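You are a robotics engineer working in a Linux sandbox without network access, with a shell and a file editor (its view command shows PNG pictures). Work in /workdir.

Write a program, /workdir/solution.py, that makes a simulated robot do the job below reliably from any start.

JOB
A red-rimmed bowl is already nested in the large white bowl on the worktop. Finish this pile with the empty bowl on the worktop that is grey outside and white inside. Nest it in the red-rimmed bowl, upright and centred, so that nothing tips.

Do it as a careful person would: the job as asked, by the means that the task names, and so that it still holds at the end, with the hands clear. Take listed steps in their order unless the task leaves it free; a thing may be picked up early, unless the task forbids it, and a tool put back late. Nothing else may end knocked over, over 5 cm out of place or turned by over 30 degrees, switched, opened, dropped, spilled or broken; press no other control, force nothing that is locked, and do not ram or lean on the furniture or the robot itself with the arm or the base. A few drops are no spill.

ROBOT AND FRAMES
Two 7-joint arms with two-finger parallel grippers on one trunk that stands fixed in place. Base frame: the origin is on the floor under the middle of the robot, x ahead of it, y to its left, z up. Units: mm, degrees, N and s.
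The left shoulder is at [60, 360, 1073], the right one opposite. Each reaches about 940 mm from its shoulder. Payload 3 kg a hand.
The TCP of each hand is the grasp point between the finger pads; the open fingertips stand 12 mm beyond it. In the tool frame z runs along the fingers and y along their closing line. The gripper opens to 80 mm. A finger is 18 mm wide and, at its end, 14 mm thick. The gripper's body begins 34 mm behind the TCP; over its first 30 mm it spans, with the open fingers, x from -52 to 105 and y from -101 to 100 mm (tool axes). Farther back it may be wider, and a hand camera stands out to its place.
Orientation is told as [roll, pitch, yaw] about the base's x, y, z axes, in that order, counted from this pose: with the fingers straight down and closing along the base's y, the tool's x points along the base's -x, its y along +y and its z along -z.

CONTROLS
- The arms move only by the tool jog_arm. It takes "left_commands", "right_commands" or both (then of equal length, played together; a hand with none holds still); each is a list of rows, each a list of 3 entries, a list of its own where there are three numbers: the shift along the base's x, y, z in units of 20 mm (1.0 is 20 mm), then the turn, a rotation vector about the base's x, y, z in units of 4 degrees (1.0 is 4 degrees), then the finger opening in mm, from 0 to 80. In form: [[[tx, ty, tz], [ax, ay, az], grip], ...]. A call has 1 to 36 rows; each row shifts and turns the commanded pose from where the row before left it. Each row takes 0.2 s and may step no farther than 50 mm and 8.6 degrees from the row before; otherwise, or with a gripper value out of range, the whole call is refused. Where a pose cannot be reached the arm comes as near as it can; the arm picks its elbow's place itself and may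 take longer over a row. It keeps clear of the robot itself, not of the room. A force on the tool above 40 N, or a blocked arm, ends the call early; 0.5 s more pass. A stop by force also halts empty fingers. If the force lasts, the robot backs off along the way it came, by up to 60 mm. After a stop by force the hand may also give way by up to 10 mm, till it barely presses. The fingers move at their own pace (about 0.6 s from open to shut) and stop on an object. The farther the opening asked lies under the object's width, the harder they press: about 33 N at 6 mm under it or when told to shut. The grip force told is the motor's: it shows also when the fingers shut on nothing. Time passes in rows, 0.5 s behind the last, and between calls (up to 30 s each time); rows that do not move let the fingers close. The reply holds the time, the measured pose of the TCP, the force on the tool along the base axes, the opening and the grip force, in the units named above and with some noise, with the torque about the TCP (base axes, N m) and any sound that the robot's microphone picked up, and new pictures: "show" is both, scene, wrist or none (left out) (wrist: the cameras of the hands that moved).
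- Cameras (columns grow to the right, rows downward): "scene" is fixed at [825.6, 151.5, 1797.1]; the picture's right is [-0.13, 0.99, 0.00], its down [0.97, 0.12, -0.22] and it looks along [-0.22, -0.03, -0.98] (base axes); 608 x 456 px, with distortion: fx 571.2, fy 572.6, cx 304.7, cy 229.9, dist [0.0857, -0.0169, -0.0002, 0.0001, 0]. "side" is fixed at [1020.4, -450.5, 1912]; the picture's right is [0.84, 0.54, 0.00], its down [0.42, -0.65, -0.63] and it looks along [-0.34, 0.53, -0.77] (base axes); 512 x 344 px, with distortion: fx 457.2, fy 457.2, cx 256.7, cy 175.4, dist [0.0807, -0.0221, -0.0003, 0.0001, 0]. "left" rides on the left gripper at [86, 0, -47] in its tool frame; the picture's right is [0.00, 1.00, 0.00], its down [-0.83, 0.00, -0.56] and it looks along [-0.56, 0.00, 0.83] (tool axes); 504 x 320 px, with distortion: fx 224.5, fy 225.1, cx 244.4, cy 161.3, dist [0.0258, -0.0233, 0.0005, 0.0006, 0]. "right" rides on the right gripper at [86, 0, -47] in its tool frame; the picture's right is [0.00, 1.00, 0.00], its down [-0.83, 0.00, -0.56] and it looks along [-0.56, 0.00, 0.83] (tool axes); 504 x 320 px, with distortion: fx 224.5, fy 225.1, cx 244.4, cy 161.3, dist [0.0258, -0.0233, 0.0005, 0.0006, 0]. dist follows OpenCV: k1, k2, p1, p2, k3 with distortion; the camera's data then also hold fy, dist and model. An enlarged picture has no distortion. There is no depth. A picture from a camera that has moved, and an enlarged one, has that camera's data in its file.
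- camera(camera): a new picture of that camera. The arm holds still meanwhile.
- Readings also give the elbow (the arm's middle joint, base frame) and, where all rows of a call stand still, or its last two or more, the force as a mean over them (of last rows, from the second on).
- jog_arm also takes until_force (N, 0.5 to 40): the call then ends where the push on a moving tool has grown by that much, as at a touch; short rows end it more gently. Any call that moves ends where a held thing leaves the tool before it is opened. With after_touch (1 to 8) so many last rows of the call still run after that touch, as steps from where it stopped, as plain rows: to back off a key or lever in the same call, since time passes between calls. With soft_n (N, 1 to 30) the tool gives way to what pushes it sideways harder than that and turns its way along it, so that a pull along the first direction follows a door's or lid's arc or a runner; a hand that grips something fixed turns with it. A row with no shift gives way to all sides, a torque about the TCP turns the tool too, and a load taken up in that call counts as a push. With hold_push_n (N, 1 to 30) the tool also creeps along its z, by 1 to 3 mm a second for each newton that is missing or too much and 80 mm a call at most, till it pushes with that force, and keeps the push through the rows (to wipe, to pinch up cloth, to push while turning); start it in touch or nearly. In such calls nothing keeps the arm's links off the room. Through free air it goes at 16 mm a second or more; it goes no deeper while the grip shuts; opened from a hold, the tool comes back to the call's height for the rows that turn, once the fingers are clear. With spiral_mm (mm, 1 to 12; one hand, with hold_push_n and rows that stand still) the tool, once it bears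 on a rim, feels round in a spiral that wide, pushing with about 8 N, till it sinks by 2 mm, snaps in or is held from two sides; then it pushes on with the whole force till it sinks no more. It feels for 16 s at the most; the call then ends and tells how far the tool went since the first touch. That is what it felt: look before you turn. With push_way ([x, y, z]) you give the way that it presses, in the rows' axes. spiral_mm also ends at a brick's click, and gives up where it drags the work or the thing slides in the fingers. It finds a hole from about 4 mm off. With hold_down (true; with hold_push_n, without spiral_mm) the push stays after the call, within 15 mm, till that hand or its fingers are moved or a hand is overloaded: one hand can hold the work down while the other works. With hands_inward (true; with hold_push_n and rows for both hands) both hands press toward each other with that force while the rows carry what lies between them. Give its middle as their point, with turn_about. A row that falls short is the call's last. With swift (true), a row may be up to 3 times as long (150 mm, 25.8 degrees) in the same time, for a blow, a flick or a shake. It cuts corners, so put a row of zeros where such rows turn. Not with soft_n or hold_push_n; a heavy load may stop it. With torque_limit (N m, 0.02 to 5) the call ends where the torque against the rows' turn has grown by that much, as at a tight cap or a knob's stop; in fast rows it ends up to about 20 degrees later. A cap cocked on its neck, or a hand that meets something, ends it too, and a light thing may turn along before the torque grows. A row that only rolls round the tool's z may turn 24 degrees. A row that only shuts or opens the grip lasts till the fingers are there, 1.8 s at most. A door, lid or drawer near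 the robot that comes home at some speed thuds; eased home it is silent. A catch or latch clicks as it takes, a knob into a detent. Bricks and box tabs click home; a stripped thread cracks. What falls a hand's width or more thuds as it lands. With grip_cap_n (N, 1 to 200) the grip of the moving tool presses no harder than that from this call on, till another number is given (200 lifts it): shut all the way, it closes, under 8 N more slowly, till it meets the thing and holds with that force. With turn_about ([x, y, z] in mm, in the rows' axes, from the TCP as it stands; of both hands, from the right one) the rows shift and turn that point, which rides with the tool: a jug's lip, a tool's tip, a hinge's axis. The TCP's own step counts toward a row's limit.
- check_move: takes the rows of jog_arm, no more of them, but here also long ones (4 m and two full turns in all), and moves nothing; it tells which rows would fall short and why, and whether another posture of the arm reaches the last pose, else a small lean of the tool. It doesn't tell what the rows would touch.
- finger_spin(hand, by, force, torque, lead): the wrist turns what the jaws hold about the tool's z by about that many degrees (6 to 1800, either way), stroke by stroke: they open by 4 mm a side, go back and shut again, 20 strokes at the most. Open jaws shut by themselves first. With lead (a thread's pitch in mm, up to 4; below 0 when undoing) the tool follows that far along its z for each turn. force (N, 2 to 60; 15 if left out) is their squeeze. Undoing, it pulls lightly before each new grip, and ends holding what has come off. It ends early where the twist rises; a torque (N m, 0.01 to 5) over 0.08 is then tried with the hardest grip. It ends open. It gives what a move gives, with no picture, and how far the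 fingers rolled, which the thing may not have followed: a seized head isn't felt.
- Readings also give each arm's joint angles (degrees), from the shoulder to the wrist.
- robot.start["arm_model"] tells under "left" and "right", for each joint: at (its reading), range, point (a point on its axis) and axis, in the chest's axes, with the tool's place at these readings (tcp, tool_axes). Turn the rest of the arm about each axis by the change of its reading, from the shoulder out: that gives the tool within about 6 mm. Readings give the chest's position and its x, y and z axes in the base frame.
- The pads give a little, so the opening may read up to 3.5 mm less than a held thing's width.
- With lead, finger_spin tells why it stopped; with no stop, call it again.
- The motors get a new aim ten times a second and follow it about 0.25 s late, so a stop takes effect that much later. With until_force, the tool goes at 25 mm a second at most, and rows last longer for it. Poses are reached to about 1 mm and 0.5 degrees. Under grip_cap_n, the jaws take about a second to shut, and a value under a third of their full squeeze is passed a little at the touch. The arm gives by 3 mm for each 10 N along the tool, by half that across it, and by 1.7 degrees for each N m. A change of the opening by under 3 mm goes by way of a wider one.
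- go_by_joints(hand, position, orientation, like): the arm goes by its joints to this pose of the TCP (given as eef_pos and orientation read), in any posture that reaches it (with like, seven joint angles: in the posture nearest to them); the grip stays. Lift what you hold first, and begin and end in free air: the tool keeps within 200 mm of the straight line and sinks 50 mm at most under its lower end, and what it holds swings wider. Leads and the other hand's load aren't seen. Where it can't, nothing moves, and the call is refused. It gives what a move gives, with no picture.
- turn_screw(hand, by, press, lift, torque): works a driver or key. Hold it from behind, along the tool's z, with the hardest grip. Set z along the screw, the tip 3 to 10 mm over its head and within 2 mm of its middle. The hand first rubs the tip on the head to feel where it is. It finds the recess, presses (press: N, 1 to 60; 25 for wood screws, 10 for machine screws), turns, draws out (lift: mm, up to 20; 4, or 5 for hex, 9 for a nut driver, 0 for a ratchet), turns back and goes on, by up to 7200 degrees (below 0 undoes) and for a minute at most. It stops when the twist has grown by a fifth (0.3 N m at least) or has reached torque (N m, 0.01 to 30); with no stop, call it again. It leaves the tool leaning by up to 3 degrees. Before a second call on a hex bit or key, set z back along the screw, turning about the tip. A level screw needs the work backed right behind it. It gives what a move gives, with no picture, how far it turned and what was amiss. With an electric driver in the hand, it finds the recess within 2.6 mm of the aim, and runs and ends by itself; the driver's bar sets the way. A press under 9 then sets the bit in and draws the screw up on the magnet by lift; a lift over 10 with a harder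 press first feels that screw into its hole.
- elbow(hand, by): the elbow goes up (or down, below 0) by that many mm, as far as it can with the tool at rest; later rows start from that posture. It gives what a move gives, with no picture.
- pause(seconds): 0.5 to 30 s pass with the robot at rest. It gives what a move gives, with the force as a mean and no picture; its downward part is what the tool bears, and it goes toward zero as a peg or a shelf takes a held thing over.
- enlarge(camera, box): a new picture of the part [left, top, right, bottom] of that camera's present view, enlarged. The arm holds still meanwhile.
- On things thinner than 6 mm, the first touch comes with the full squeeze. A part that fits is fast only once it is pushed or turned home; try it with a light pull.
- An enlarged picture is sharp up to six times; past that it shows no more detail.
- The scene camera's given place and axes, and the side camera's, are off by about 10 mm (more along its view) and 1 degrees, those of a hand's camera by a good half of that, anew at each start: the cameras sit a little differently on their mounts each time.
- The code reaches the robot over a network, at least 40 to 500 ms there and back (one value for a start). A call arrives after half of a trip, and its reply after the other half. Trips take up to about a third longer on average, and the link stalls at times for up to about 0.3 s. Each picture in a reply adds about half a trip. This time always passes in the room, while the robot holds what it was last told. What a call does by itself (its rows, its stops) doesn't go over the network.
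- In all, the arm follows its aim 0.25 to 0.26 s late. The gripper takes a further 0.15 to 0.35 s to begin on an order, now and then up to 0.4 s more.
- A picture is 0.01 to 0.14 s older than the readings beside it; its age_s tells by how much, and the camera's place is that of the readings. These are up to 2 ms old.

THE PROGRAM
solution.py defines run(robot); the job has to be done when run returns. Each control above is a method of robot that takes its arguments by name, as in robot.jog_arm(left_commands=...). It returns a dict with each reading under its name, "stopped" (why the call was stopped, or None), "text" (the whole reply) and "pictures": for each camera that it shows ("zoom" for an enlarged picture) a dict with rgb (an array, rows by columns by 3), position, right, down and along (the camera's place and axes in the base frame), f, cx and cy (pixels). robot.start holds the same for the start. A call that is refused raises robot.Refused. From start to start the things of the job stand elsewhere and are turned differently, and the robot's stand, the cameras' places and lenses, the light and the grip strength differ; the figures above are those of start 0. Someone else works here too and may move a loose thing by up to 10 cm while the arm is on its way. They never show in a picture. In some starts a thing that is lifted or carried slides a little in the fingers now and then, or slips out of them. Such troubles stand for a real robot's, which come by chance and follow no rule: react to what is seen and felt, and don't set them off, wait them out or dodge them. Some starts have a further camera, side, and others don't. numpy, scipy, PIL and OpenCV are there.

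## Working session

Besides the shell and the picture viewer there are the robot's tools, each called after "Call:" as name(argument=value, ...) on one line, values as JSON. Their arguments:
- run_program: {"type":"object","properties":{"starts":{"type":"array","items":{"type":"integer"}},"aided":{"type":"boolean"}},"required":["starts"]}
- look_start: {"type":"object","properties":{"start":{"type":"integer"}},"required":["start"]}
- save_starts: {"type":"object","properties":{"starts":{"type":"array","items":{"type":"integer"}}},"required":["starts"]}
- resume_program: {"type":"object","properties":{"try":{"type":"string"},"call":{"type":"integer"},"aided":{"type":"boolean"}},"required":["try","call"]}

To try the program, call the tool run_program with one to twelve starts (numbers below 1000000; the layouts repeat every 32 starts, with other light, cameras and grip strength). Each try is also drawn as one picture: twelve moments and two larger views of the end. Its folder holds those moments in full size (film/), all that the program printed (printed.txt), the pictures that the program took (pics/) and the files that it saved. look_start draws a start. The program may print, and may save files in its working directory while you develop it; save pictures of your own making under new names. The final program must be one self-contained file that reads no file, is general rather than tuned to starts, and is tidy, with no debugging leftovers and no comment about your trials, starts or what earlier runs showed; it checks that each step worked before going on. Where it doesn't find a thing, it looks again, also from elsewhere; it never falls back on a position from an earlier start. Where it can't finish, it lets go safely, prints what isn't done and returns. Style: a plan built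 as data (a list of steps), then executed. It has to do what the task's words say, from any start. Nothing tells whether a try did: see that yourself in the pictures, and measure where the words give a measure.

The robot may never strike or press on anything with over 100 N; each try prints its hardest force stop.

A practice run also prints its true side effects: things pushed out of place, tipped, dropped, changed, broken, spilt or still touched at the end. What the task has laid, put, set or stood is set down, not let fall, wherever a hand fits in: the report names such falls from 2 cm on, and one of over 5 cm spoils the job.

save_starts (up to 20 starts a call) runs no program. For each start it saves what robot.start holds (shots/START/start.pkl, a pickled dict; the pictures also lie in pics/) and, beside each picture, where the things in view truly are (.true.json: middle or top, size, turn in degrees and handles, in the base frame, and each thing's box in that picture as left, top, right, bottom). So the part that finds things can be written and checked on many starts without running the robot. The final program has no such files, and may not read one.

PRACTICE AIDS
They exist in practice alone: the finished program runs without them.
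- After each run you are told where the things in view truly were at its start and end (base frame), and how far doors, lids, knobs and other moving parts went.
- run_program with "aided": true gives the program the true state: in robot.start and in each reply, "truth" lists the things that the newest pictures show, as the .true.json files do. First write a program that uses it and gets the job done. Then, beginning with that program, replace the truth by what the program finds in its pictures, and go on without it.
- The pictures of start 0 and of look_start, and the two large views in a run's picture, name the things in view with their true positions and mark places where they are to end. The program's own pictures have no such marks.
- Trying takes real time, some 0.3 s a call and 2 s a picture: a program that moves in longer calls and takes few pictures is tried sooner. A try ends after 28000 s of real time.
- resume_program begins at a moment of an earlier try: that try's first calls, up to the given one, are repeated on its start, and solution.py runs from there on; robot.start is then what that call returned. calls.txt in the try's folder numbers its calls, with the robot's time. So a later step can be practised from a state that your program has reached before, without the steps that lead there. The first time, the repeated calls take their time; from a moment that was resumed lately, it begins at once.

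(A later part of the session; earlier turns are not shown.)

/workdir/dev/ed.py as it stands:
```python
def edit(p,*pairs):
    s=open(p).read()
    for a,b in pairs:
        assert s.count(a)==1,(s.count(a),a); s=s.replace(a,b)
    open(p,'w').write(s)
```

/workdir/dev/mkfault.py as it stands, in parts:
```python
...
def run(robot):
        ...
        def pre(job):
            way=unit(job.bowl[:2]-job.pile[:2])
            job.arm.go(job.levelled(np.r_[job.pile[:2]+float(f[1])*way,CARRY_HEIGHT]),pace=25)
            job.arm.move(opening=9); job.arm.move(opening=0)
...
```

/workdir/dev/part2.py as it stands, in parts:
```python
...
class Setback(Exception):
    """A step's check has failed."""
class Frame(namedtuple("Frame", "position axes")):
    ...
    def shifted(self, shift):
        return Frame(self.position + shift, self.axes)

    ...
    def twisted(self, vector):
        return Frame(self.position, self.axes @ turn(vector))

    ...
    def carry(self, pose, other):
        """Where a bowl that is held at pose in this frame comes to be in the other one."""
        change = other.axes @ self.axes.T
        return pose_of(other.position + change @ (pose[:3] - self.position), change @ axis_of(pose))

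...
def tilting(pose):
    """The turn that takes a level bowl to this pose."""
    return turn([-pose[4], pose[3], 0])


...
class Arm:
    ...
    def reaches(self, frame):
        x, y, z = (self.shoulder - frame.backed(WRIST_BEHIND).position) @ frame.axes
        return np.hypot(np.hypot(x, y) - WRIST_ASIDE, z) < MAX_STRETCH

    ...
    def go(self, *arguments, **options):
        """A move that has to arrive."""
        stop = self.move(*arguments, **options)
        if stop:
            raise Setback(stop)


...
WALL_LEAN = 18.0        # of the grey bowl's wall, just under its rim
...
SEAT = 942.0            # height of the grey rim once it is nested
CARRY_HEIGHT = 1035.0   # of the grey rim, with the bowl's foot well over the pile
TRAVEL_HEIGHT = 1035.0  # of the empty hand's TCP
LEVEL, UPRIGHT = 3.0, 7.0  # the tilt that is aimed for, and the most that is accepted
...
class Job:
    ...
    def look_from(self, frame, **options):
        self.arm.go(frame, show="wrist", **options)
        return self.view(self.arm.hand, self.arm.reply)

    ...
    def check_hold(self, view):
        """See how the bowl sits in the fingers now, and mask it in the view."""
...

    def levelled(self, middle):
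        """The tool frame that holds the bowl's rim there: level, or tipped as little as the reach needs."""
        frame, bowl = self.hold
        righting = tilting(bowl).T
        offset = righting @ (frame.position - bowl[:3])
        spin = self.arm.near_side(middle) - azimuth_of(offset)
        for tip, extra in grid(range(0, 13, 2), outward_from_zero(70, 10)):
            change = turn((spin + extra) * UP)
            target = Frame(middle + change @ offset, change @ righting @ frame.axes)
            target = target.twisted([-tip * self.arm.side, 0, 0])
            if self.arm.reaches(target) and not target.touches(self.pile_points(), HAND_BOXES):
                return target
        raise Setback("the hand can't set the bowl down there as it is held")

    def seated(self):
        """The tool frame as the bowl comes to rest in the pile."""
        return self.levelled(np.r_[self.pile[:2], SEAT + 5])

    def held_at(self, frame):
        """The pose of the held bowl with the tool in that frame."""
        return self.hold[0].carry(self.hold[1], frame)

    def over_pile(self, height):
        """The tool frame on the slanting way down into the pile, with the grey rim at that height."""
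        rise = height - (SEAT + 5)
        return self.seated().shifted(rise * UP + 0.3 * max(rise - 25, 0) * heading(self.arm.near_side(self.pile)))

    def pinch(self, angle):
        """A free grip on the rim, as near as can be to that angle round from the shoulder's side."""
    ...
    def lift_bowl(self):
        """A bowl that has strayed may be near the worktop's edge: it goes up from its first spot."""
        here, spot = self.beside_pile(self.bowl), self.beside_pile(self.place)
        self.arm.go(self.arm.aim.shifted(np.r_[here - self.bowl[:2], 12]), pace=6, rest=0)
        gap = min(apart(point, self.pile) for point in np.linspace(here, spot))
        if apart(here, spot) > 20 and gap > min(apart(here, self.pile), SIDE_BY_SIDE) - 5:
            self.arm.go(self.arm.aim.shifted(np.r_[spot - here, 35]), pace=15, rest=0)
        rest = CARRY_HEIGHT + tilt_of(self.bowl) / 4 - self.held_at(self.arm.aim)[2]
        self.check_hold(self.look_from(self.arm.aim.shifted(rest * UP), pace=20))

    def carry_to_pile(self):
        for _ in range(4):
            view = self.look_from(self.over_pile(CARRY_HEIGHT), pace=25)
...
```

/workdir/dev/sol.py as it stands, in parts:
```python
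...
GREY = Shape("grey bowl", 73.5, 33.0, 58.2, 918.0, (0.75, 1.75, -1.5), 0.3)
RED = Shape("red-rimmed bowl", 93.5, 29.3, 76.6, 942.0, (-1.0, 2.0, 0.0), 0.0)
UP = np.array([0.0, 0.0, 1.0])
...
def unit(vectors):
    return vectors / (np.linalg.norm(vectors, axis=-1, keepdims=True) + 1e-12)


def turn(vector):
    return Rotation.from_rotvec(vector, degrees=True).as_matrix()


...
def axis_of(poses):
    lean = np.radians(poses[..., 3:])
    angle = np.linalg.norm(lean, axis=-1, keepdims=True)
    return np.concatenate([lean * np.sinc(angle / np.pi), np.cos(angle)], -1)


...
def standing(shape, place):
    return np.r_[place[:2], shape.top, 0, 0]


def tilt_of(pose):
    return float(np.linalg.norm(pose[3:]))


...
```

```bash
cd /workdir && cut -c1-220 runs/017_start7/log.txt | head -120
```

```text
1 spot<sightings camera {'camera': 'scene'}
      see grey 52828 [647.0 239.1 909.2   0.2  -0.7] 0.96 112/120 40/40
2 choose_hand t4 [ 479.2 -359.9 1244.4] [0.0 0.0 0.0] F [-0.1  0.1  0.2] w 80.0  | [629.0, 222.0, 884.0] 0 [870.0, 92.0, 865.0] None
3 spot<sightings camera {'camera': 'scene'}
      see red- 52828 [887.9 108.9 945.4  -0.2  -0.6] 1.00 120/120 40/40
4 calibrate_camera t10 [ 799.4  161.7 1066.6] [  17.9   -0.2 -107.0] F [-0.1 -0.1 -0.1] w 55.8  | [629.0, 222.0, 884.0] 0 [870.0, 92.0, 865.0] 0
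      see red- 59049 [869.8  96.8 949.4   0.3   0.2] 0.86 92/120 40/40
5 calibrate_camera t15 [ 782.5  151.7 1064.4] [  0.2 -17.9 -18.0] F [-0.1 -0.2  0.1] w 55.8  | [629.0, 222.0, 884.0] 0 [870.0, 92.0, 865.0] 0
      see red- 7056 [864.7  94.1 948.1   0.2  -0.3] 0.94 108/120 40/40
6 calibrate_camera t19 [ 777.0  149.4 1065.8] [  18.0    0.0 -108.2] F [0.0 0.2 0.2] w 55.8  | [629.0, 222.0, 884.0] 0 [870.0, 92.0, 865.0] 0
      see red- 7056 [869.8  97.2 949.7   0.4   0.0] 0.82 89/120 38/40
      mount [ 0.2 -1.3  8.4 -0.1  0.0 -0.1] [870.9  92.4 942.0   0.0   0.0]
7 look_into_pile<measure_pile t21 [ 787.4  146.1 1052.5] [  18.0    0.0 -108.2] F [0.4 0.0 0.2] w 55.8  | [629.0, 222.0, 884.0] 0 [870.0, 92.0, 865.0] 0
      see red- 12321 [870.6  92.5 942.2   0.1   0.0] 0.85 91/120 40/40
8 measure_bowl t25 [ 554.4  283.2 1041.5] [  18.0    0.1 -101.6] F [-0.3  0.2  0.1] w 55.8  | [629.0, 222.0, 884.0] 0 [870.0, 92.0, 865.0] 0
      see grey 17161 [630.8 222.2 917.7   0.1   1.0] 0.92 118/120 33/40
9 reach_round_rim t28 [557.1 272.7 969.4] [  18.4   -0.8 -123.4] F [-0.3  0.2 -0.2] w 55.8  | [629.0, 222.0, 884.0] 0 [870.0, 92.0, 865.0] 0
      see grey 441 [630.3 222.3 917.9  -0.0   0.8] 0.97 119/120 31/33
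10 reach_round_rim t32 [569.7 261.3 913.0] [  18.2   -0.3 -123.4] F [-0.2  0.2  0.1] w 55.8  | [629.0, 222.0, 884.0] 0 [870.0, 92.0, 865.0] 0
      see grey 49 [630.2 222.9 918.2  -0.2   0.5] 0.95 48/52 14/14
11 grip_rim t35 [569.9 261.5 913.2] [  18.1    0.0 -123.3] F [0.3 0.3 0.2] w 3.1  | [628.0, 221.0, 884.0] 1 [870.0, 92.0, 865.0] 0
      see grey 1 [628.5 221.6 918.8  -0.8   0.4] 1.00 52/52 13/13
12 lift_bowl t37 [569.7 262.8 925.1] [  17.7    0.0 -123.4] F [-0.4  0.0 -3.3] w 3.1  | [628.0, 222.0, 896.0] 0 [870.0, 92.0, 865.0] 0
13 lift_bowl t39 [ 569.8  262.3 1028.9] [  18.2    0.0 -123.4] F [-0.3  0.4  0.9] w 0.0  the held thing left the t | [604.0, 237.0, 884.0] 0 [870.0, 92.0, 865.0] 0
14 measure_bowl t41 [ 537.1  269.3 1040.9] [  18.1    0.1 -103.9] F [-0.1 -0.1 -0.0] w 55.8  | [604.0, 237.0, 884.0] 0 [870.0, 92.0, 865.0] 0
      see grey 17161 [604.9 237.3 917.4   0.3   1.2] 0.98 117/120 40/40
15 reach_round_rim t44 [530.1 287.5 968.8] [  18.3   -1.1 -122.6] F [-0.1 -0.0 -0.1] w 55.8  | [604.0, 237.0, 884.0] 0 [870.0, 92.0, 865.0] 0
      see grey 441 [604.7 237.7 917.6   0.1   0.8] 0.96 118/120 30/33
16 reach_round_rim t48 [545.6 276.3 913.1] [  18.1   -0.2 -122.6] F [ 0.1 -0.1  0.1] w 55.8  | [604.0, 237.0, 884.0] 0 [870.0, 92.0, 865.0] 0
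      see grey 49 [604.8 238.3 918.2  -0.2   0.5] 0.97 50/52 14/14
17 grip_rim t51 [545.5 276.1 912.9] [  17.9   -0.2 -122.7] F [-0.3 -0.7  0.0] w 3.3  | [605.0, 238.0, 884.0] 0 [870.0, 92.0, 865.0] 0
      see grey 1 [605.8 239.0 918.5  -0.2   0.8] 1.00 50/50 15/15
18 lift_bowl t52 [544.4 275.3 925.0] [  17.8    0.0 -122.6] F [-0.3 -0.1 -2.2] w 3.3  | [604.0, 237.0, 896.0] 0 [870.0, 92.0, 865.0] 0
19 lift_bowl t54 [569.0 259.5 960.6] [  17.8    0.0 -122.6] F [-0.2 -0.2 -2.2] w 3.3  | [630.0, 221.0, 926.0] 1 [870.0, 92.0, 865.0] 0
20 lift_bowl t57 [ 569.8  259.6 1028.5] [  17.8    0.0 -122.6] F [-0.2  0.0 -3.5] w 3.3  | [630.0, 221.0, 993.0] 1 [870.0, 92.0, 865.0] 0
      see grey 1 [ 631.6  221.8 1027.7    0.9    0.1] 0.96 62/66 18/18
21 carry_to_pile t60 [ 782.9  121.2 1035.6] [  18.6    0.8 -109.5] F [-4.0  1.9  1.8] w 5.1  | [842.0, 101.0, 978.0] 17 [955.0, 52.0, 865.0] 1
      see grey 1 None
      see grey 8316 [ 851.5   97.9 1010.8   15.6   -5.3] 0.85 99/120 10/10
      see red- 12321 None
22 spot<carry_to_pile camera {'camera': 'scene'}
      see red- 52828 None
23 spot<carry_to_pile camera {'camera': 'left'}
      see red- 37935 None
24 spot<carry_to_pile camera {'camera': 'right'}
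      see red- 52828 None
25 spot<carry_to_pile camera {'camera': 'side'}
      see red- 52828 [949.1  47.0 946.3  -0.1   0.7] 0.89 78/97 40/40
26 carry_to_pile t69 [ 858.2   79.5 1041.4] [  35.4    1.2 -110.1] F [-5.1  1.7  3.1] w 5.5  | [917.0, 59.0, 979.0] 20 [955.0, 52.0, 865.0] 1
      see grey 1 None
      see grey 8316 [ 928.3   54.5 1011.8   18.4   -6.5] 0.84 101/120 0/0
      see red- 12321 None
27 spot<carry_to_pile camera {'camera': 'scene'}
      see red- 52828 None
28 spot<carry_to_pile camera {'camera': 'left'}
      see red- 37756 None
29 spot<carry_to_pile camera {'camera': 'right'}
      see red- 52828 None
30 spot<carry_to_pile camera {'camera': 'side'}
      see red- 52828 None
31 free_hand t76 [ 859.7   78.3 1045.0] [  35.4    1.1 -110.1] F [-1.1 -0.2  0.5] w 0.0 the held thing left the to | [889.0, 69.0, 898.0] 45 [1041.0, 22.0, 868.0] 4
32 free_hand t81 [ 551.3  241.1 1038.4] [  54.6    1.3 -103.8] F [-0.0 -0.2 -0.1] w 0.0  | [889.0, 69.0, 898.0] 45 [1041.0, 22.0, 868.0] 4
33 free_hand t83 [ 551.4  240.1 1014.1] [  54.3    1.2 -103.6] F [-0.3  0.6  1.1] w 0.0  | [889.0, 69.0, 898.0] 45 [1041.0, 22.0, 868.0] 4
34 free_hand t85 [ 551.4  240.2 1014.1] [  54.3    1.2 -103.6] F [-0.0  0.1 -0.1] w 39.8  | [889.0, 69.0, 898.0] 45 [1041.0, 22.0, 868.0] 4
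35 rise<free_hand t87 [ 520.7  247.6 1036.7] [  54.3    1.2 -103.6] F [-0.9  0.0  0.4] w 39.8  | [889.0, 69.0, 898.0] 45 [1041.0, 22.0, 868.0] 4
36 rise<free_hand t88 [ 520.7  247.7 1036.7] [  54.3    1.2 -103.6] F [-0.4 -0.2 -0.1] w 39.8  | [889.0, 69.0, 898.0] 45 [1041.0, 22.0, 868.0] 4
37 look_into_pile<measure_pile t93 [ 857.1  104.8 1049.8] [  17.9    0.1 -109.6] F [0.0 0.2 0.2] w 39.8  | [889.0, 69.0, 898.0] 45 [1041.0, 22.0, 868.0] 4
      see red- 12321 None
38 spot<sightings camera {'camera': 'scene'}
      see red- 52828 None
39 spot<sightings camera {'camera': 'left'}
      see red- 40290 [1035.4   25.9  945.3   -4.2    1.6] 1.00 120/120 35/35
40 look_into_pile<measure_pile t97 [ 858.0  112.2 1050.5] [  17.9    0.1 -109.1] F [ 0.3 -0.0  0.0] w 39.8  | [889.0, 69.0, 898.0] 45 [1041.0, 22.0, 868.0] 4
      see red- 12321 None
41 spot<sightings camera {'camera': 'right'}
      see red- 52828 None
42 spot<sightings camera {'camera': 'side'}
      see red- 52828 [1029.3   12.5  953.3   -1.8    0.2] 1.00 55/55 12/12
43 look_into_pile<measure_pile t101 [ 863.1   98.3 1050.9] [  17.9    0.1 -109.6] F [ 0.0 -0.1  0.3] w 39.8  | [889.0, 69.0, 898.0] 45 [1041.0, 22.0, 868.0] 4
      see red- 12321 None
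44 sightings<look_into_pile t106 [ 401.2  384.6 1245.6] [ 17.8   0.1 -90.3] F [ 0.1 -0.1 -0.0] w 39.8  | [889.0, 69.0, 898.0] 45 [1041.0, 22.0, 868.0] 4
45 spot<sightings camera {'camera': 'scene'}
      see red- 52828 [1052.5   42.5  943.0    1.5   -0.4] 0.75 30/30 0/0
46 look_into_pile<measure_pile t112 [ 863.4  127.2 1051.5] [  17.7    0.3 -107.8] F [0.2 0.0 0.1] w 39.8  | [889.0, 69.0, 898.0] 45 [1041.0, 22.0, 868.0] 4
      see red- 12321 None
47 spot<sightings camera {'camera': 'left'}
      see red- 39770 [1035.5   26.0  945.3   -4.3    1.6] 0.98 120/120 28/30
48 look_into_pile<measure_pile t115 [ 857.4  111.7 1051.7] [  17.7    0.3 -108.9] F [-0.1 -0.2  0.1] w 39.8  | [889.0, 69.0, 898.0] 45 [1041.0, 22.0, 868.0] 4
      see red- 12321 None
49 spot<sightings camera {'camera': 'right'}
      see red- 52828 None
50 spot<sightings camera {'camera': 'side'}
      see red- 52828 [1029.4   13.0  952.7   -1.8    0.2] 1.00 55/55 13/13
51 look_into_pile<measure_pile t119 [ 861.9   97.5 1050.8] [  17.6    0.2 -109.9] F [ 0.1 -0.1  0.2] w 39.8  | [889.0, 69.0, 898.0] 45 [1041.0, 22.0, 868.0] 4
      see red- 12321 None
52 sightings<look_into_pile t124 [ 511.5  200.3 1245.9] [  17.6    0.2 -112.4] F [-0.1  0.2 -0.1] w 39.8  | [889.0, 69.0, 898.0] 45 [1041.0, 22.0, 868.0] 4
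53 spot<sightings camera {'camera': 'scene'}
      see red- 52828 [1052.7   42.6  942.8    1.2   -0.4] 0.75 30/30 0/0
54 look_into_pile<measure_pile t128 [ 865.5  128.4 1050.7] [  17.7    0.2 -107.9] F [0.4 0.1 0.2] w 39.8  | [889.0, 69.0, 898.0] 45 [1041.0, 22.0, 868.0] 4
      see red- 12321 None
55 spot<sightings camera {'camera': 'left'}
      see red- 39538 [1035.7   26.3  945.7   -4.2    1.6] 0.99 120/120 29/30
56 look_into_pile<measure_pile t132 [ 860.2  112.4 1050.8] [  17.7    0.2 -108.8] F [ 0.2 -0.3 -0.1] w 39.8  | [889.0, 69.0, 898.0] 45 [1041.0, 22.0, 868.0] 4
      see red- 12321 None
57 spot<sightings camera {'camera': 'right'}
      see red- 52828 None
58 spot<sightings camera {'camera': 'side'}
      see red- 52828 [1029.4   12.9  952.7   -1.8    0.2] 1.00 55/55 13/13
59 look_into_pile<measure_pile t135 [ 863.7   98.1 1049.9] [  17.8    0.2 -109.7] F [ 0.0  0.2 -0.2] w 39.8  | [889.0, 69.0, 898.0] 45 [1041.0, 22.0, 868.0] 4
      see red- 12321 None
60 sightings<look_into_pile t139 [ 716.9   86.9 1246.5] [  17.7    0.2 -114.8] F [-0.1  0.0  0.2] w 39.8  | [889.0, 69.0, 898.0] 45 [1041.0, 22.0, 868.0] 4
61 spot<sightings camera {'camera': 'scene'}
      see red- 52828 [1052.7   42.6  942.9    1.3   -0.5] 0.75 30/30 0/0
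62 look_into_pile<measure_pile t143 [ 865.5  127.5 1051.7] [  17.5    0.2 -108.0] F [0.4 0.1 0.0] w 39.8  | [889.0, 69.0, 898.0] 45 [1041.0, 22.0, 868.0] 4
      see red- 12321 None
63 spot<sightings camera {'camera': 'left'}
      see red- 39791 [1035.5   26.0  945.5   -4.2    1.6] 1.00 120/120 30/30
64 look_into_pile<measure_pile t146 [ 859.7  112.1 1051.4] [  17.6    0.2 -109.0] F [-0.1 -0.1  0.1] w 39.8  | [889.0, 69.0, 898.0] 45 [1041.0, 22.0, 868.0] 4
      see red- 12321 None
65 spot<sightings camera {'camera': 'right'}
```

View /workdir/runs/017_start7/film.png

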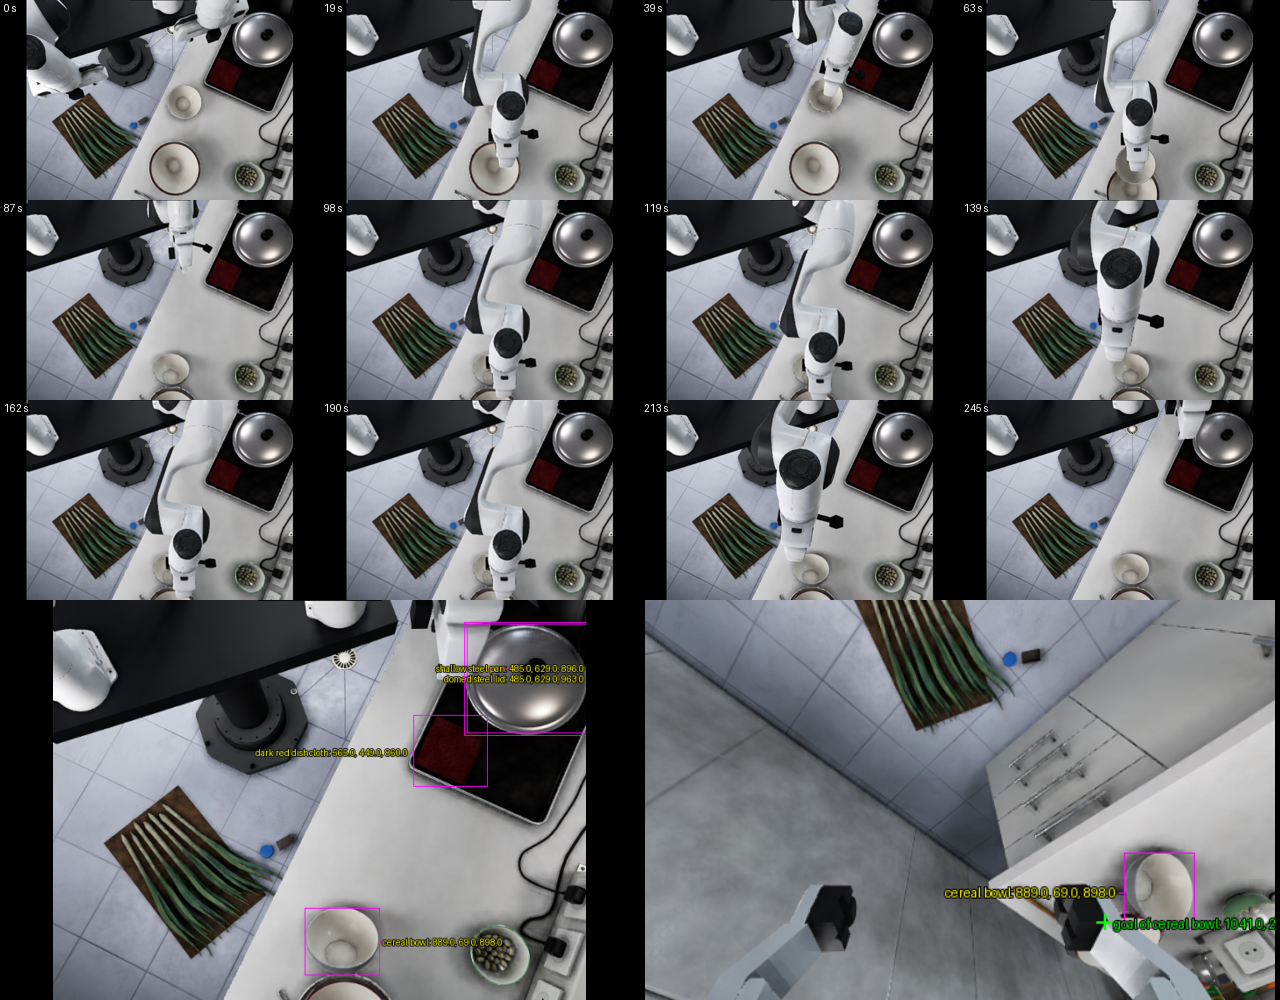

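```bash
cd /workdir && cat > dev/t16.py <<'EOF'
import glob,re,sys,numpy as np
# per hold: time since grip, TCP height above bowl middle, tilt, width
for f in sorted(glob.glob('runs/*/log.txt')):
    rows=[]
    out=[]
    for l in open(f):
        m=re.match(r'(\d+) (\S+) t(\d+) \[([^\]]*)\] \[([^\]]*)\] F \[([^\]]*)\] w (\S+) (.*)\| \[([^\]]*)\] (\S+)',l)
        if not m: continue
        who=m[2].split('<')[0]; t=int(m[3]); p=np.array(m[4].split(),float); o=np.array(m[5].split(),float); w=float(m[7]); c=np.array(m[9].split(','),float); tilt=m[10]
        if who.startswith('grip'):
            if rows: out.append(rows)
            rows=[(who,t,p,o,w,c,tilt)]
        elif rows and who.split('_')[0] in('lift','carry','lower'): rows.append((who,t,p,o,w,c,tilt))
        elif rows: out.append(rows); rows=[]
    for rows in out:
        d=[r[2][2]-r[5][2] for r in rows]
        if max(d)>35.5 or min(r[4] for r in rows)<1:
            print(f[5:-8],' '.join(f"{r[0][:4]}+{r[1]-rows[0][1]}:{r[2][2]-r[5][2]:.0f}/{r[6]}/r{r[3][0]:.0f}/w{r[4]}" for r in rows))
EOF
python dev/t16.py | cut -c1-260; ls -d runs/* | wc -l
```

```text
005_start12 grip+0:31/1/r18/w5.0 lift+3:33/1/r18/w4.4 lift+6:33/1/r18/w4.4 carr+10:38/3/r18/w3.0 lowe+15:38/1/r18/w3.0 lowe+18:37/1/r18/w3.0 lowe+23:37/1/r19/w3.0
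008_start10 grip+0:30/0/r18/w4.3 lift+2:38/2/r18/w4.2 lift+6:37/2/r18/w4.2 carr+11:35/1/r19/w4.2 lowe+16:35/1/r19/w4.2 lowe+19:36/1/r19/w4.2 lowe+24:36/1/r19/w4.2
010_start0 grip+0:31/0/r18/w3.2 lift+3:31/0/r18/w3.2 lift+6:145/6/r18/w0.3
010_start0 grip+0:30/1/r18/w4.2 lift+3:30/1/r18/w4.2 lift+6:144/2/r18/w0.0
010_start0 grip+0:31/1/r18/w4.5 lift+3:38/2/r18/w4.4 lift+7:38/2/r18/w4.4 carr+12:36/0/r20/w4.4 lowe+18:36/0/r19/w4.4 lowe+20:36/0/r19/w4.4 lowe+25:36/0/r19/w4.3
010_start2 grip+0:38/45/r-4/w4.6 lift+3:53/36/r-4/w4.7 lift+6:52/36/r-4/w4.6 carr+11:34/0/r19/w4.6 carr+14:39/8/r14/w4.6 carr+17:33/0/r20/w4.6 carr+21:39/8/r14/w4.6
010_start2 grip+0:30/0/r18/w4.2 lift+2:30/0/r18/w4.2 lift+5:134/26/r18/w0.1
011_start0 grip+0:30/0/r18/w4.5 lift+2:31/0/r18/w4.5 lift+5:37/2/r18/w3.0
011_start0 grip+0:30/0/r18/w3.1 lift+3:30/0/r18/w3.1 lift+6:31/0/r18/w3.1 carr+11:62/18/r17/w4.6
011_start12 grip+0:30/0/r18/w4.4 lift+2:31/0/r18/w4.4 lift+5:145/0/r18/w0.1
011_start12 grip+0:30/0/r18/w4.7 lift+3:30/1/r18/w4.7 lift+5:141/8/r18/w0.0
011_start12 grip+0:30/0/r18/w4.6 lift+2:31/0/r18/w4.5 lift+5:31/0/r18/w4.7 carr+8:142/8/r17/w0.0
011_start12 grip+0:31/1/r18/w3.4 lift+2:31/1/r18/w3.4 lift+4:65/27/r18/w12.5
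011_start12 grip+0:29/1/r18/w3.2 lift+3:35/2/r18/w3.3 lift+5:120/0/r18/w0.0
011_start12 grip+0:29/0/r18/w3.3 lift+3:29/0/r18/w3.3 lift+5:127/0/r18/w0.0
011_start2 grip+0:29/1/r18/w3.8 lift+2:29/1/r18/w3.8 lift+5:41/3/r18/w3.0
011_start2 grip+0:31/1/r18/w3.1 lift+5:37/1/r18/w3.1 lift+8:35/1/r18/w3.1
011_start2 grip+0:31/0/r18/w3.9 lift+2:31/1/r18/w3.9 lift+5:136/0/r18/w0.2
011_start71 grip+0:29/0/r18/w4.7 lift+2:29/1/r17/w4.7 lift+4:132/0/r18/w0.0
013_start2 grip+0:55/25/r-6/w4.6 lift+2:55/25/r-6/w4.6 lift+5:56/25/r-6/w4.6 carr+9:31/1/r17/w4.6 lowe+14:30/0/r18/w4.6 lowe+17:30/0/r18/w4.6 lowe+21:30/0/r18/w4.6
015_start2 grip+0:46/71/r-40/w2.9 lift+2:47/71/r-40/w2.9 lift+5:46/71/r-40/w2.9 carr+10:30/0/r17/w2.9 lowe+15:29/0/r18/w2.9 lowe+17:30/0/r18/w2.9 lowe+22:29/0/r18/w2.9
015_start9 grip+0:33/45/r7/w3.6 lift+2:36/41/r7/w3.4 lift+4:34/41/r8/w3.4 carr+9:31/1/r17/w3.4 lowe+14:31/1/r17/w3.4 lowe+17:31/1/r18/w3.4 lowe+21:31/1/r17/w3.4
016_start1 grip+0:44/68/r-38/w3.3 lift+4:44/68/r-38/w3.3 lift+7:43/69/r-39/w3.3 carr+12:30/1/r17/w3.3 lowe+17:30/0/r17/w3.3 lowe+20:30/1/r18/w3.3 lowe+24:29/1/r18/w3.3
016_start10 grip+0:32/48/r5/w3.0 lift+3:45/36/r5/w5.3 lift+5:167/0/r5/w0.1
016_start10 grip+0:30/0/r18/w3.2 lift+2:35/0/r18/w3.2 lift+5:146/0/r18/w0.0
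016_start10 grip+0:30/0/r18/w3.1 lift+2:30/1/r18/w3.1 lift+5:61061/154/r18/w0.0
016_start2 grip+0:46/71/r-40/w3.1 lift+2:48/71/r-40/w3.1 lift+5:47/71/r-40/w3.1 carr+10:32/3/r17/w3.1 lowe+14:31/0/r18/w3.1 lowe+17:32/0/r18/w3.1 lowe+21:32/0/r18/w3.1
016_start7 grip+0:43/71/r-39/w4.7 lift+2:44/72/r-40/w4.7 lift+5:48/68/r-40/w4.7 carr+10:30/5/r18/w5.0 lowe+15:28/1/r20/w5.0 lowe+19:28/0/r20/w5.0 lowe+22:28/1/r20/w5.0
017_start10 grip+0:32/46/r7/w2.9 lift+2:33/46/r6/w2.9 lift+4:36/43/r6/w3.3 lift+7:36/43/r6/w3.0 carr+12:40/2/r17/w3.3 lowe+17:64/19/r19/w3.7 lowe+21:55/12/r37/w4.2 lowe+22:54/11/r37/w3.7
017_start12 grip+0:32/48/r5/w3.3 lift+2:33/48/r4/w3.7 lift+5:62/18/r4/w2.9 lift+7:63/18/r4/w2.9
017_start12 grip+0:29/1/r18/w3.3 lift+2:30/1/r18/w3.3 lift+4:30/1/r18/w3.3 lift+6:29/1/r18/w3.3 carr+10:41/2/r17/w3.1 lowe+16:39/1/r19/w3.1 lowe+19:39/1/r19/w3.1 lowe+23:39/0/r19/w3.1
017_start2 grip+0:30/0/r18/w3.9 lift+4:30/0/r18/w3.9 lift+7:134/2/r18/w0.0
017_start2 grip+0:28/42/r11/w3.5 lift+3:27/42/r12/w3.5 lift+5:27/42/r11/w3.5 lift+8:27/42/r11/w3.5 carr+12:34/5/r17/w3.4 lowe+18:40/2/r18/w3.1 lowe+22:40/1/r19/w3.1 lowe+27:39/1/r19/w3.1
017_start7 grip+0:29/1/r18/w3.1 lift+2:29/0/r18/w3.1 lift+4:145/0/r18/w0.0
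017_start7 grip+0:29/0/r18/w3.3 lift+1:29/0/r18/w3.3 lift+3:35/1/r18/w3.3 lift+6:36/1/r18/w3.3 carr+9:58/17/r19/w5.1 carr+18:62/20/r35/w5.5
103
```

```bash
cd /workdir && python - <<'EOF'
import sys; sys.path.insert(0,'dev')
from ed import edit
edit('dev/part2.py',
('''CARRY_HEIGHT = 1035.0   # of the grey rim, with the bowl's foot well over the pile
''','''LIFT_HEIGHT = 1035.0    # of the grey rim, over the worktop
CARRY_HEIGHT = 1065.0   # the same over the pile, which even a drooping bowl has to clear
FIRM_DROOP = 8.0        # a bowl that droops more hangs by its edge, and the hand can't right it
'''),
('''    def levelled(self, middle):
        """The tool frame that holds the bowl's rim there: level, or tipped as little as the reach needs."""
        frame, bowl = self.hold
        righting = tilting(bowl).T
''','''    def droop(self):
        """How far the held bowl has sagged from lying flat between the pads."""
        frame, bowl = self.hold
        _, across, along = -axis_of(bowl) @ frame.axes
        return np.degrees(np.arctan2(-self.arm.side * across, along)) - WALL_LEAN

    def levelled(self, middle):
        """The tool frame that holds the bowl's rim there, as level as the hold and the reach allow."""
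        frame, bowl = self.hold
        sag = max(self.droop() - FIRM_DROOP, 0)
        righting = tilting(bowl).T @ turn(sag * self.arm.side * frame.axes[:, 0])
'''),
('''        rest = CARRY_HEIGHT + tilt_of(self.bowl) / 4 - self.held_at(self.arm.aim)[2]
        self.check_hold(self.look_from(self.arm.aim.shifted(rest * UP), pace=20))

    def carry_to_pile(self):
''','''        rest = LIFT_HEIGHT + tilt_of(self.bowl) / 4 - self.held_at(self.arm.aim)[2]
        self.check_hold(self.look_from(self.arm.aim.shifted(rest * UP), pace=20))
        if self.droop() > 1.5 * FIRM_DROOP:
            raise Setback("the bowl hangs by its edge")

    def carry_to_pile(self):
        before_rim = self.pile[:2] + 150 * unit(self.bowl[:2] - self.pile[:2])
        self.arm.go(self.levelled(np.r_[before_rim, CARRY_HEIGHT]), pace=25, rest=0)
'''),
)
edit('dev/mkfault.py',("float(f[1])*way,CARRY_HEIGHT]","float(f[1])*way,CARRY_HEIGHT if len(f)<3 else float(f[2])]"))
EOF
cat dev/part1.py dev/part2.py > dev/sol.py
cat > dev/t17.py <<'EOF'
import sys,pickle; sys.path.insert(0,'dev')
from sol import *
np.set_printoptions(precision=1,suppress=True)
class R: start=pickle.load(open('shots/0/start.pkl','rb'))
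for hand in (0,1):
  j=Job(R)
  if hand: j.arm,j.other=j.other,j.arm
  for pile in ((834,57),(905,-14),(930,-30)):
    for ang in (-20,160):
      for d in (0,20):
        s=j.arm.side
        j.pile=standing(RED,np.array(pile)*[1,s]); j.bowl=standing(GREY,np.array([650,220*s]))
        f=j.pinch(ang)
        b=f.carry(j.bowl,f.twisted([d*s,0,0]))
        j.hold=(f,b)
        try:
            t=j.seated(); print(s,pile,ang,d,b[2].round(),'droop',j.droop().round(1),j.held_at(t),'lean',np.degrees(np.arccos(-t.axes[2,2])).round(),j.arm.reaches(j.over_pile(CARRY_HEIGHT)))
        except Setback as e: print(s,pile,ang,d,e)
EOF
python -u dev/t17.py
```

```text
1 (834, 57) -20 0 918.0 droop 0.0 [834.  57. 947.   0.  -0.] lean 18.0 True
1 (834, 57) -20 20 893.0 droop 20.0 [834.   57.  947.   11.2  -4.4] lean 26.0 True
1 (834, 57) 160 0 918.0 droop -0.0 [834.  57. 947.   0.   0.] lean 18.0 True
1 (834, 57) 160 20 893.0 droop 20.0 [834.   57.  947.   11.2  -4.4] lean 26.0 True
1 (905, -14) -20 0 918.0 droop 0.0 [905. -14. 947.   0.   0.] lean 18.0 True
1 (905, -14) -20 20 893.0 droop 20.0 [905.  -14.  947.   11.   -4.9] lean 26.0 True
1 (905, -14) 160 0 918.0 droop 0.0 [905. -14. 947.   0.  -0.] lean 18.0 True
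1 (905, -14) 160 20 893.0 droop 20.0 [905.  -14.  947.   11.   -4.9] lean 26.0 True
1 (930, -30) -20 0 918.0 droop 0.0 [928.9 -29.5 956.9  -7.3   3.3] lean 26.0 True
1 (930, -30) -20 20 893.0 droop 20.0 [930.3 -30.1 949.5   9.1  -4.1] lean 28.0 True
1 (930, -30) 160 0 918.0 droop 0.0 [928.9 -29.5 956.9  -7.3   3.3] lean 26.0 True
1 (930, -30) 160 20 893.0 droop 20.0 [930.3 -30.1 949.5   9.1  -4.1] lean 28.0 True
-1 (834, 57) -20 0 918.0 droop 0.0 [834. -57. 947.   0.   0.] lean 18.0 True
-1 (834, 57) -20 20 893.0 droop 20.0 [834.  -57.  947.   11.2   4.4] lean 26.0 True
-1 (834, 57) 160 0 918.0 droop -0.0 [834. -57. 947.   0.  -0.] lean 18.0 True
-1 (834, 57) 160 20 893.0 droop 20.0 [834.  -57.  947.   11.2   4.4] lean 26.0 True
-1 (905, -14) -20 0 918.0 droop 0.0 [905.  14. 947.   0.  -0.] lean 18.0 True
-1 (905, -14) -20 20 893.0 droop 20.0 [905.   14.  947.   11.    4.9] lean 26.0 True
-1 (905, -14) 160 0 918.0 droop 0.0 [905.  14. 947.   0.   0.] lean 18.0 True
-1 (905, -14) 160 20 893.0 droop 20.0 [905.   14.  947.   11.    4.9] lean 26.0 True
-1 (930, -30) -20 0 918.0 droop 0.0 [928.9  29.5 956.9  -7.3  -3.3] lean 26.0 True
-1 (930, -30) -20 20 893.0 droop 20.0 [930.3  30.1 949.5   9.1   4.1] lean 28.0 True
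-1 (930, -30) 160 0 918.0 droop 0.0 [928.9  29.5 956.9  -7.3  -3.3] lean 26.0 True
-1 (930, -30) 160 20 893.0 droop 20.0 [930.3  30.1 949.5   9.1   4.1] lean 28.0 True
```

```bash
cd /workdir && cat dev/part1.py dev/part2.py dev/hook.py > solution.py
```

```text
(no output)
```

Call:
run_program(starts=[0,2,7,10,12,67,71], aided=true)

```text
start 0: the program ran to its end; ended at 102 s after 28 calls; force stops 0; side effects: none; picture: runs/018_start0/film.png
truly, at the start (base frame, mm): cereal bowl middle [724.0, 321.0, 884.0], turned 93.0 degrees; noodle bowl top [834.0, 57.0, 865.0], turned -45.0 degrees; dark red dishcloth middle [530.0, 414.0, 860.0], its own corners [[441.0, 416.0, 857.0], [528.0, 327.0, 857.0], [534.0, 329.0, 863.0], [444.0, 416.0, 863.0]], 52% lying open; domed steel lid middle [449.0, 594.0, 963.0], turned -45.0 degrees; dark steel tray middle [512.0, 556.0, 858.0], turned -45.0 degrees; chopper cord middle [495.0, 677.0, 955.0]; shallow steel pan middle [449.0, 594.0, 896.0], turned -45.0 degrees; chopper plug middle [906.0, 511.0, 928.0], turned -45.0 degrees
truly, at the end (base frame, mm): cereal bowl middle [832.0, 58.0, 908.0], turned 95.0 degrees; noodle bowl top [833.0, 58.0, 865.0], turned -45.0 degrees; domed steel lid middle [449.0, 594.0, 963.0], turned -45.0 degrees; dark red dishcloth middle [530.0, 414.0, 860.0], its own corners [[441.0, 416.0, 857.0], [528.0, 327.0, 857.0], [534.0, 329.0, 863.0], [444.0, 416.0, 863.0]], 52% lying open; shallow steel pan middle [449.0, 594.0, 896.0], turned -45.0 degrees; chopper cord middle [495.0, 677.0, 955.0]; dark steel tray middle [512.0, 556.0, 858.0], turned -45.0 degrees
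truly, parts that move: top right drawer unit drawer slides from 0 (shut) to 495 (open) mm: 0 at the start, 0 to 0 on the way, 0 at the end; second right drawer unit drawer slides from 0 (shut) to 495 (open) mm: 0 at the start, 0 to 0 on the way, 0 at the end
Nested: the grey bowl leans by 0.8 degrees and is 1.6 mm off the middle.

start 2: the program ran to its end; ended at 87 s after 28 calls; force stops 0; side effects: none; picture: runs/018_start2/film.png
truly, at the start (base frame, mm): cereal bowl middle [701.0, 268.0, 884.0], turned -142.0 degrees; noodle bowl top [870.0, 22.0, 865.0], turned -45.0 degrees; dark red dishcloth middle [565.0, 379.0, 860.0], its own corners [[476.0, 381.0, 857.0], [564.0, 292.0, 857.0], [569.0, 294.0, 863.0], [480.0, 381.0, 863.0]], 52% lying open; domed steel lid middle [485.0, 559.0, 963.0], turned -45.0 degrees; shallow steel pan middle [485.0, 559.0, 896.0], turned -45.0 degrees; dark steel tray middle [547.0, 521.0, 858.0], turned -45.0 degrees; chopper cord middle [530.0, 642.0, 955.0]
truly, at the end (base frame, mm): cereal bowl middle [867.0, 23.0, 910.0], turned -134.0 degrees; noodle bowl top [866.0, 23.0, 865.0], turned -45.0 degrees; domed steel lid middle [485.0, 559.0, 963.0], turned -45.0 degrees; dark red dishcloth middle [565.0, 379.0, 860.0], its own corners [[476.0, 381.0, 857.0], [564.0, 292.0, 857.0], [569.0, 294.0, 863.0], [480.0, 381.0, 863.0]], 52% lying open; chopper cord middle [530.0, 642.0, 955.0]; shallow steel pan middle [485.0, 559.0, 896.0], turned -45.0 degrees; dark steel tray middle [547.0, 521.0, 858.0], turned -45.0 degrees
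truly, parts that move: top right drawer unit drawer slides from 0 (shut) to 495 (open) mm: 0 at the start, 0 to 0 on the way, 0 at the end; second right drawer unit drawer slides from 0 (shut) to 495 (open) mm: 0 at the start, 0 to 0 on the way, 0 at the end
Nested: the grey bowl leans by 1.0 degrees and is 0.8 mm off the middle.

start 7: the program ran to its end; ended at 71 s after 22 calls; force stops 0; side effects: none; picture: runs/018_start7/film.png
truly, at the start (base frame, mm): cereal bowl middle [629.0, 222.0, 884.0], turned 99.0 degrees; noodle bowl top [870.0, 92.0, 865.0], turned -45.0 degrees; dark red dishcloth middle [565.0, 449.0, 860.0], its own corners [[476.0, 452.0, 857.0], [564.0, 362.0, 857.0], [569.0, 365.0, 863.0], [480.0, 452.0, 863.0]], 52% lying open; domed steel lid middle [485.0, 629.0, 963.0], turned -45.0 degrees; shallow steel pan middle [485.0, 629.0, 896.0], turned -45.0 degrees
truly, at the end (base frame, mm): cereal bowl middle [868.0, 94.0, 908.0], turned 114.0 degrees; noodle bowl top [867.0, 93.0, 865.0], turned -45.0 degrees; domed steel lid middle [485.0, 629.0, 963.0], turned -45.0 degrees; dark red dishcloth middle [565.0, 449.0, 860.0], its own corners [[476.0, 452.0, 857.0], [564.0, 362.0, 857.0], [569.0, 365.0, 863.0], [480.0, 452.0, 863.0]], 52% lying open; shallow steel pan middle [485.0, 629.0, 896.0], turned -45.0 degrees
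truly, parts that move: top right drawer unit drawer slides from 0 (shut) to 495 (open) mm: 0 at the start, 0 to 0 on the way, 0 at the end; second right drawer unit drawer slides from 0 (shut) to 495 (open) mm: 0 at the start, 0 to 0 on the way, 0 at the end
Nested: the grey bowl leans by 0.9 degrees and is 1.0 mm off the middle.

start 10: the program ran to its end; ended at 98 s after 28 calls; force stops 0; side effects: none; picture: runs/018_start10/film.png
truly, at the start (base frame, mm): cereal bowl middle [621.0, 190.0, 884.0], turned -137.0 degrees; noodle bowl top [834.0, 57.0, 865.0], turned -45.0 degrees; dark red dishcloth middle [530.0, 414.0, 860.0], its own corners [[441.0, 416.0, 857.0], [528.0, 327.0, 857.0], [534.0, 329.0, 863.0], [444.0, 416.0, 863.0]], 52% lying open; domed steel lid middle [449.0, 594.0, 963.0], turned -45.0 degrees; noodle bowl middle [834.0, 57.0, 899.0], turned -45.0 degrees; shallow steel pan middle [449.0, 594.0, 896.0], turned -45.0 degrees; large white bowl middle [834.0, 57.0, 893.0], turned -45.0 degrees; dark steel tray middle [512.0, 556.0, 858.0], turned -45.0 degrees
truly, at the end (base frame, mm): cereal bowl middle [832.0, 58.0, 908.0], turned -126.0 degrees; noodle bowl top [831.0, 58.0, 865.0], turned -45.0 degrees; domed steel lid middle [449.0, 594.0, 963.0], turned -45.0 degrees; dark red dishcloth middle [530.0, 414.0, 860.0], its own corners [[441.0, 416.0, 857.0], [528.0, 327.0, 857.0], [534.0, 329.0, 863.0], [444.0, 416.0, 863.0]], 52% lying open; shallow steel pan middle [449.0, 594.0, 896.0], turned -45.0 degrees; chopper cord middle [495.0, 677.0, 955.0]; dark steel tray middle [512.0, 556.0, 858.0], turned -45.0 degrees
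truly, parts that move: top right drawer unit drawer slides from 0 (shut) to 495 (open) mm: 0 at the start, 0 to 0 on the way, 0 at the end; second right drawer unit drawer slides from 0 (shut) to 495 (open) mm: 0 at the start, 0 to 0 on the way, 0 at the end
Nested: the grey bowl leans by 1.0 degrees and is 1.2 mm off the middle.

start 12: the program ran to its end; ended at 76 s after 22 calls; force stops 0; side effects: none; picture: runs/018_start12/film.png
truly, at the start (base frame, mm): cereal bowl middle [612.0, 195.0, 884.0], turned 144.0 degrees; noodle bowl top [834.0, 57.0, 865.0], turned -45.0 degrees; dark red dishcloth middle [530.0, 414.0, 860.0], its own corners [[441.0, 416.0, 857.0], [528.0, 327.0, 857.0], [534.0, 329.0, 863.0], [444.0, 416.0, 863.0]], 52% lying open; domed steel lid middle [450.0, 594.0, 963.0], turned -45.0 degrees; dark steel tray middle [512.0, 556.0, 858.0], turned -45.0 degrees
truly, at the end (base frame, mm): cereal bowl middle [831.0, 58.0, 908.0], turned 155.0 degrees; noodle bowl top [831.0, 58.0, 865.0], turned -45.0 degrees; domed steel lid middle [450.0, 594.0, 963.0], turned -45.0 degrees; dark red dishcloth middle [530.0, 414.0, 860.0], its own corners [[441.0, 416.0, 857.0], [528.0, 327.0, 857.0], [534.0, 329.0, 863.0], [444.0, 416.0, 863.0]], 52% lying open; shallow steel pan middle [450.0, 594.0, 896.0], turned -45.0 degrees; chopper cord middle [495.0, 677.0, 955.0]; dark steel tray middle [512.0, 556.0, 858.0], turned -45.0 degrees
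truly, parts that move: top right drawer unit drawer slides from 0 (shut) to 495 (open) mm: 0 at the start, 0 to 0 on the way, 0 at the end; second right drawer unit drawer slides from 0 (shut) to 495 (open) mm: 0 at the start, 0 to 0 on the way, 0 at the end
Nested: the grey bowl leans by 0.6 degrees and is 1.2 mm off the middle.

start 67: the program ran to its end; ended at 89 s after 28 calls; force stops 0; side effects: none; picture: runs/018_start67/film.png
truly, at the start (base frame, mm): cereal bowl middle [688.0, 151.0, 884.0], turned -27.0 degrees; noodle bowl top [870.0, 21.0, 865.0], turned -45.0 degrees; domed steel lid middle [485.0, 559.0, 963.0], turned -45.0 degrees; dark red dishcloth middle [565.0, 378.0, 860.0], its own corners [[476.0, 381.0, 857.0], [564.0, 292.0, 857.0], [569.0, 294.0, 863.0], [480.0, 381.0, 863.0]], 52% lying open; chopper cord middle [530.0, 641.0, 955.0]; shallow steel pan middle [485.0, 559.0, 896.0], turned -45.0 degrees
truly, at the end (base frame, mm): cereal bowl middle [867.0, 23.0, 909.0], turned -10.0 degrees; noodle bowl top [867.0, 22.0, 865.0], turned -45.0 degrees; domed steel lid middle [485.0, 559.0, 963.0], turned -45.0 degrees; dark red dishcloth middle [565.0, 378.0, 860.0], its own corners [[476.0, 381.0, 857.0], [564.0, 292.0, 857.0], [569.0, 294.0, 863.0], [480.0, 381.0, 863.0]], 52% lying open; chopper cord middle [530.0, 641.0, 955.0]; shallow steel pan middle [485.0, 559.0, 896.0], turned -45.0 degrees; dark steel tray middle [547.0, 520.0, 858.0], turned -45.0 degrees; cooker power key middle [275.0, 578.0, 910.0], slid to -0.0 (shut 0.0, open 2.0)
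truly, parts that move: top right drawer unit drawer slides from 0 (shut) to 495 (open) mm: 0 at the start, 0 to 0 on the way, 0 at the end; second right drawer unit drawer slides from 0 (shut) to 495 (open) mm: 0 at the start, 0 to 0 on the way, 0 at the end; cooker power key slides from 0 (shut) to 2 (open) mm: -0 at the start, -0 to -0 on the way, -0 at the end
Nested: the grey bowl leans by 1.1 degrees and is 1.1 mm off the middle.

start 71: the program ran to its end; ended at 74 s after 22 calls; force stops 0; side effects: none; picture: runs/018_start71/film.png
truly, at the start (base frame, mm): cereal bowl middle [629.0, 222.0, 884.0], turned 99.0 degrees; noodle bowl top [870.0, 92.0, 865.0], turned -45.0 degrees; dark red dishcloth middle [565.0, 449.0, 860.0], its own corners [[476.0, 452.0, 857.0], [564.0, 362.0, 857.0], [569.0, 365.0, 863.0], [480.0, 452.0, 863.0]], 52% lying open; domed steel lid middle [485.0, 629.0, 963.0], turned -45.0 degrees; shallow steel pan middle [485.0, 629.0, 896.0], turned -45.0 degrees; dark steel tray middle [547.0, 591.0, 858.0], turned -45.0 degrees; chopper cord middle [530.0, 712.0, 955.0]; cooker power key middle [275.0, 648.0, 910.0], slid to -0.0 (shut 0.0, open 2.0)
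truly, at the end (base frame, mm): cereal bowl middle [865.0, 94.0, 909.0], turned 114.0 degrees; noodle bowl top [867.0, 93.0, 865.0], turned -45.0 degrees; domed steel lid middle [485.0, 629.0, 963.0], turned -45.0 degrees; dark red dishcloth middle [565.0, 449.0, 860.0], its own corners [[476.0, 452.0, 857.0], [564.0, 362.0, 857.0], [569.0, 365.0, 863.0], [480.0, 452.0, 863.0]], 52% lying open; shallow steel pan middle [485.0, 629.0, 896.0], turned -45.0 degrees
truly, parts that move: cooker power key slides from 0 (shut) to 2 (open) mm: -0 at the start, -0 to -0 on the way, -0 at the end; top right drawer unit drawer slides from 0 (shut) to 495 (open) mm: 0 at the start, 0 to 0 on the way, 0 at the end; second right drawer unit drawer slides from 0 (shut) to 495 (open) mm: 0 at the start, 0 to 0 on the way, 0 at the end
Nested: the grey bowl leans by 1.4 degrees and is 2.4 mm off the middle.
```

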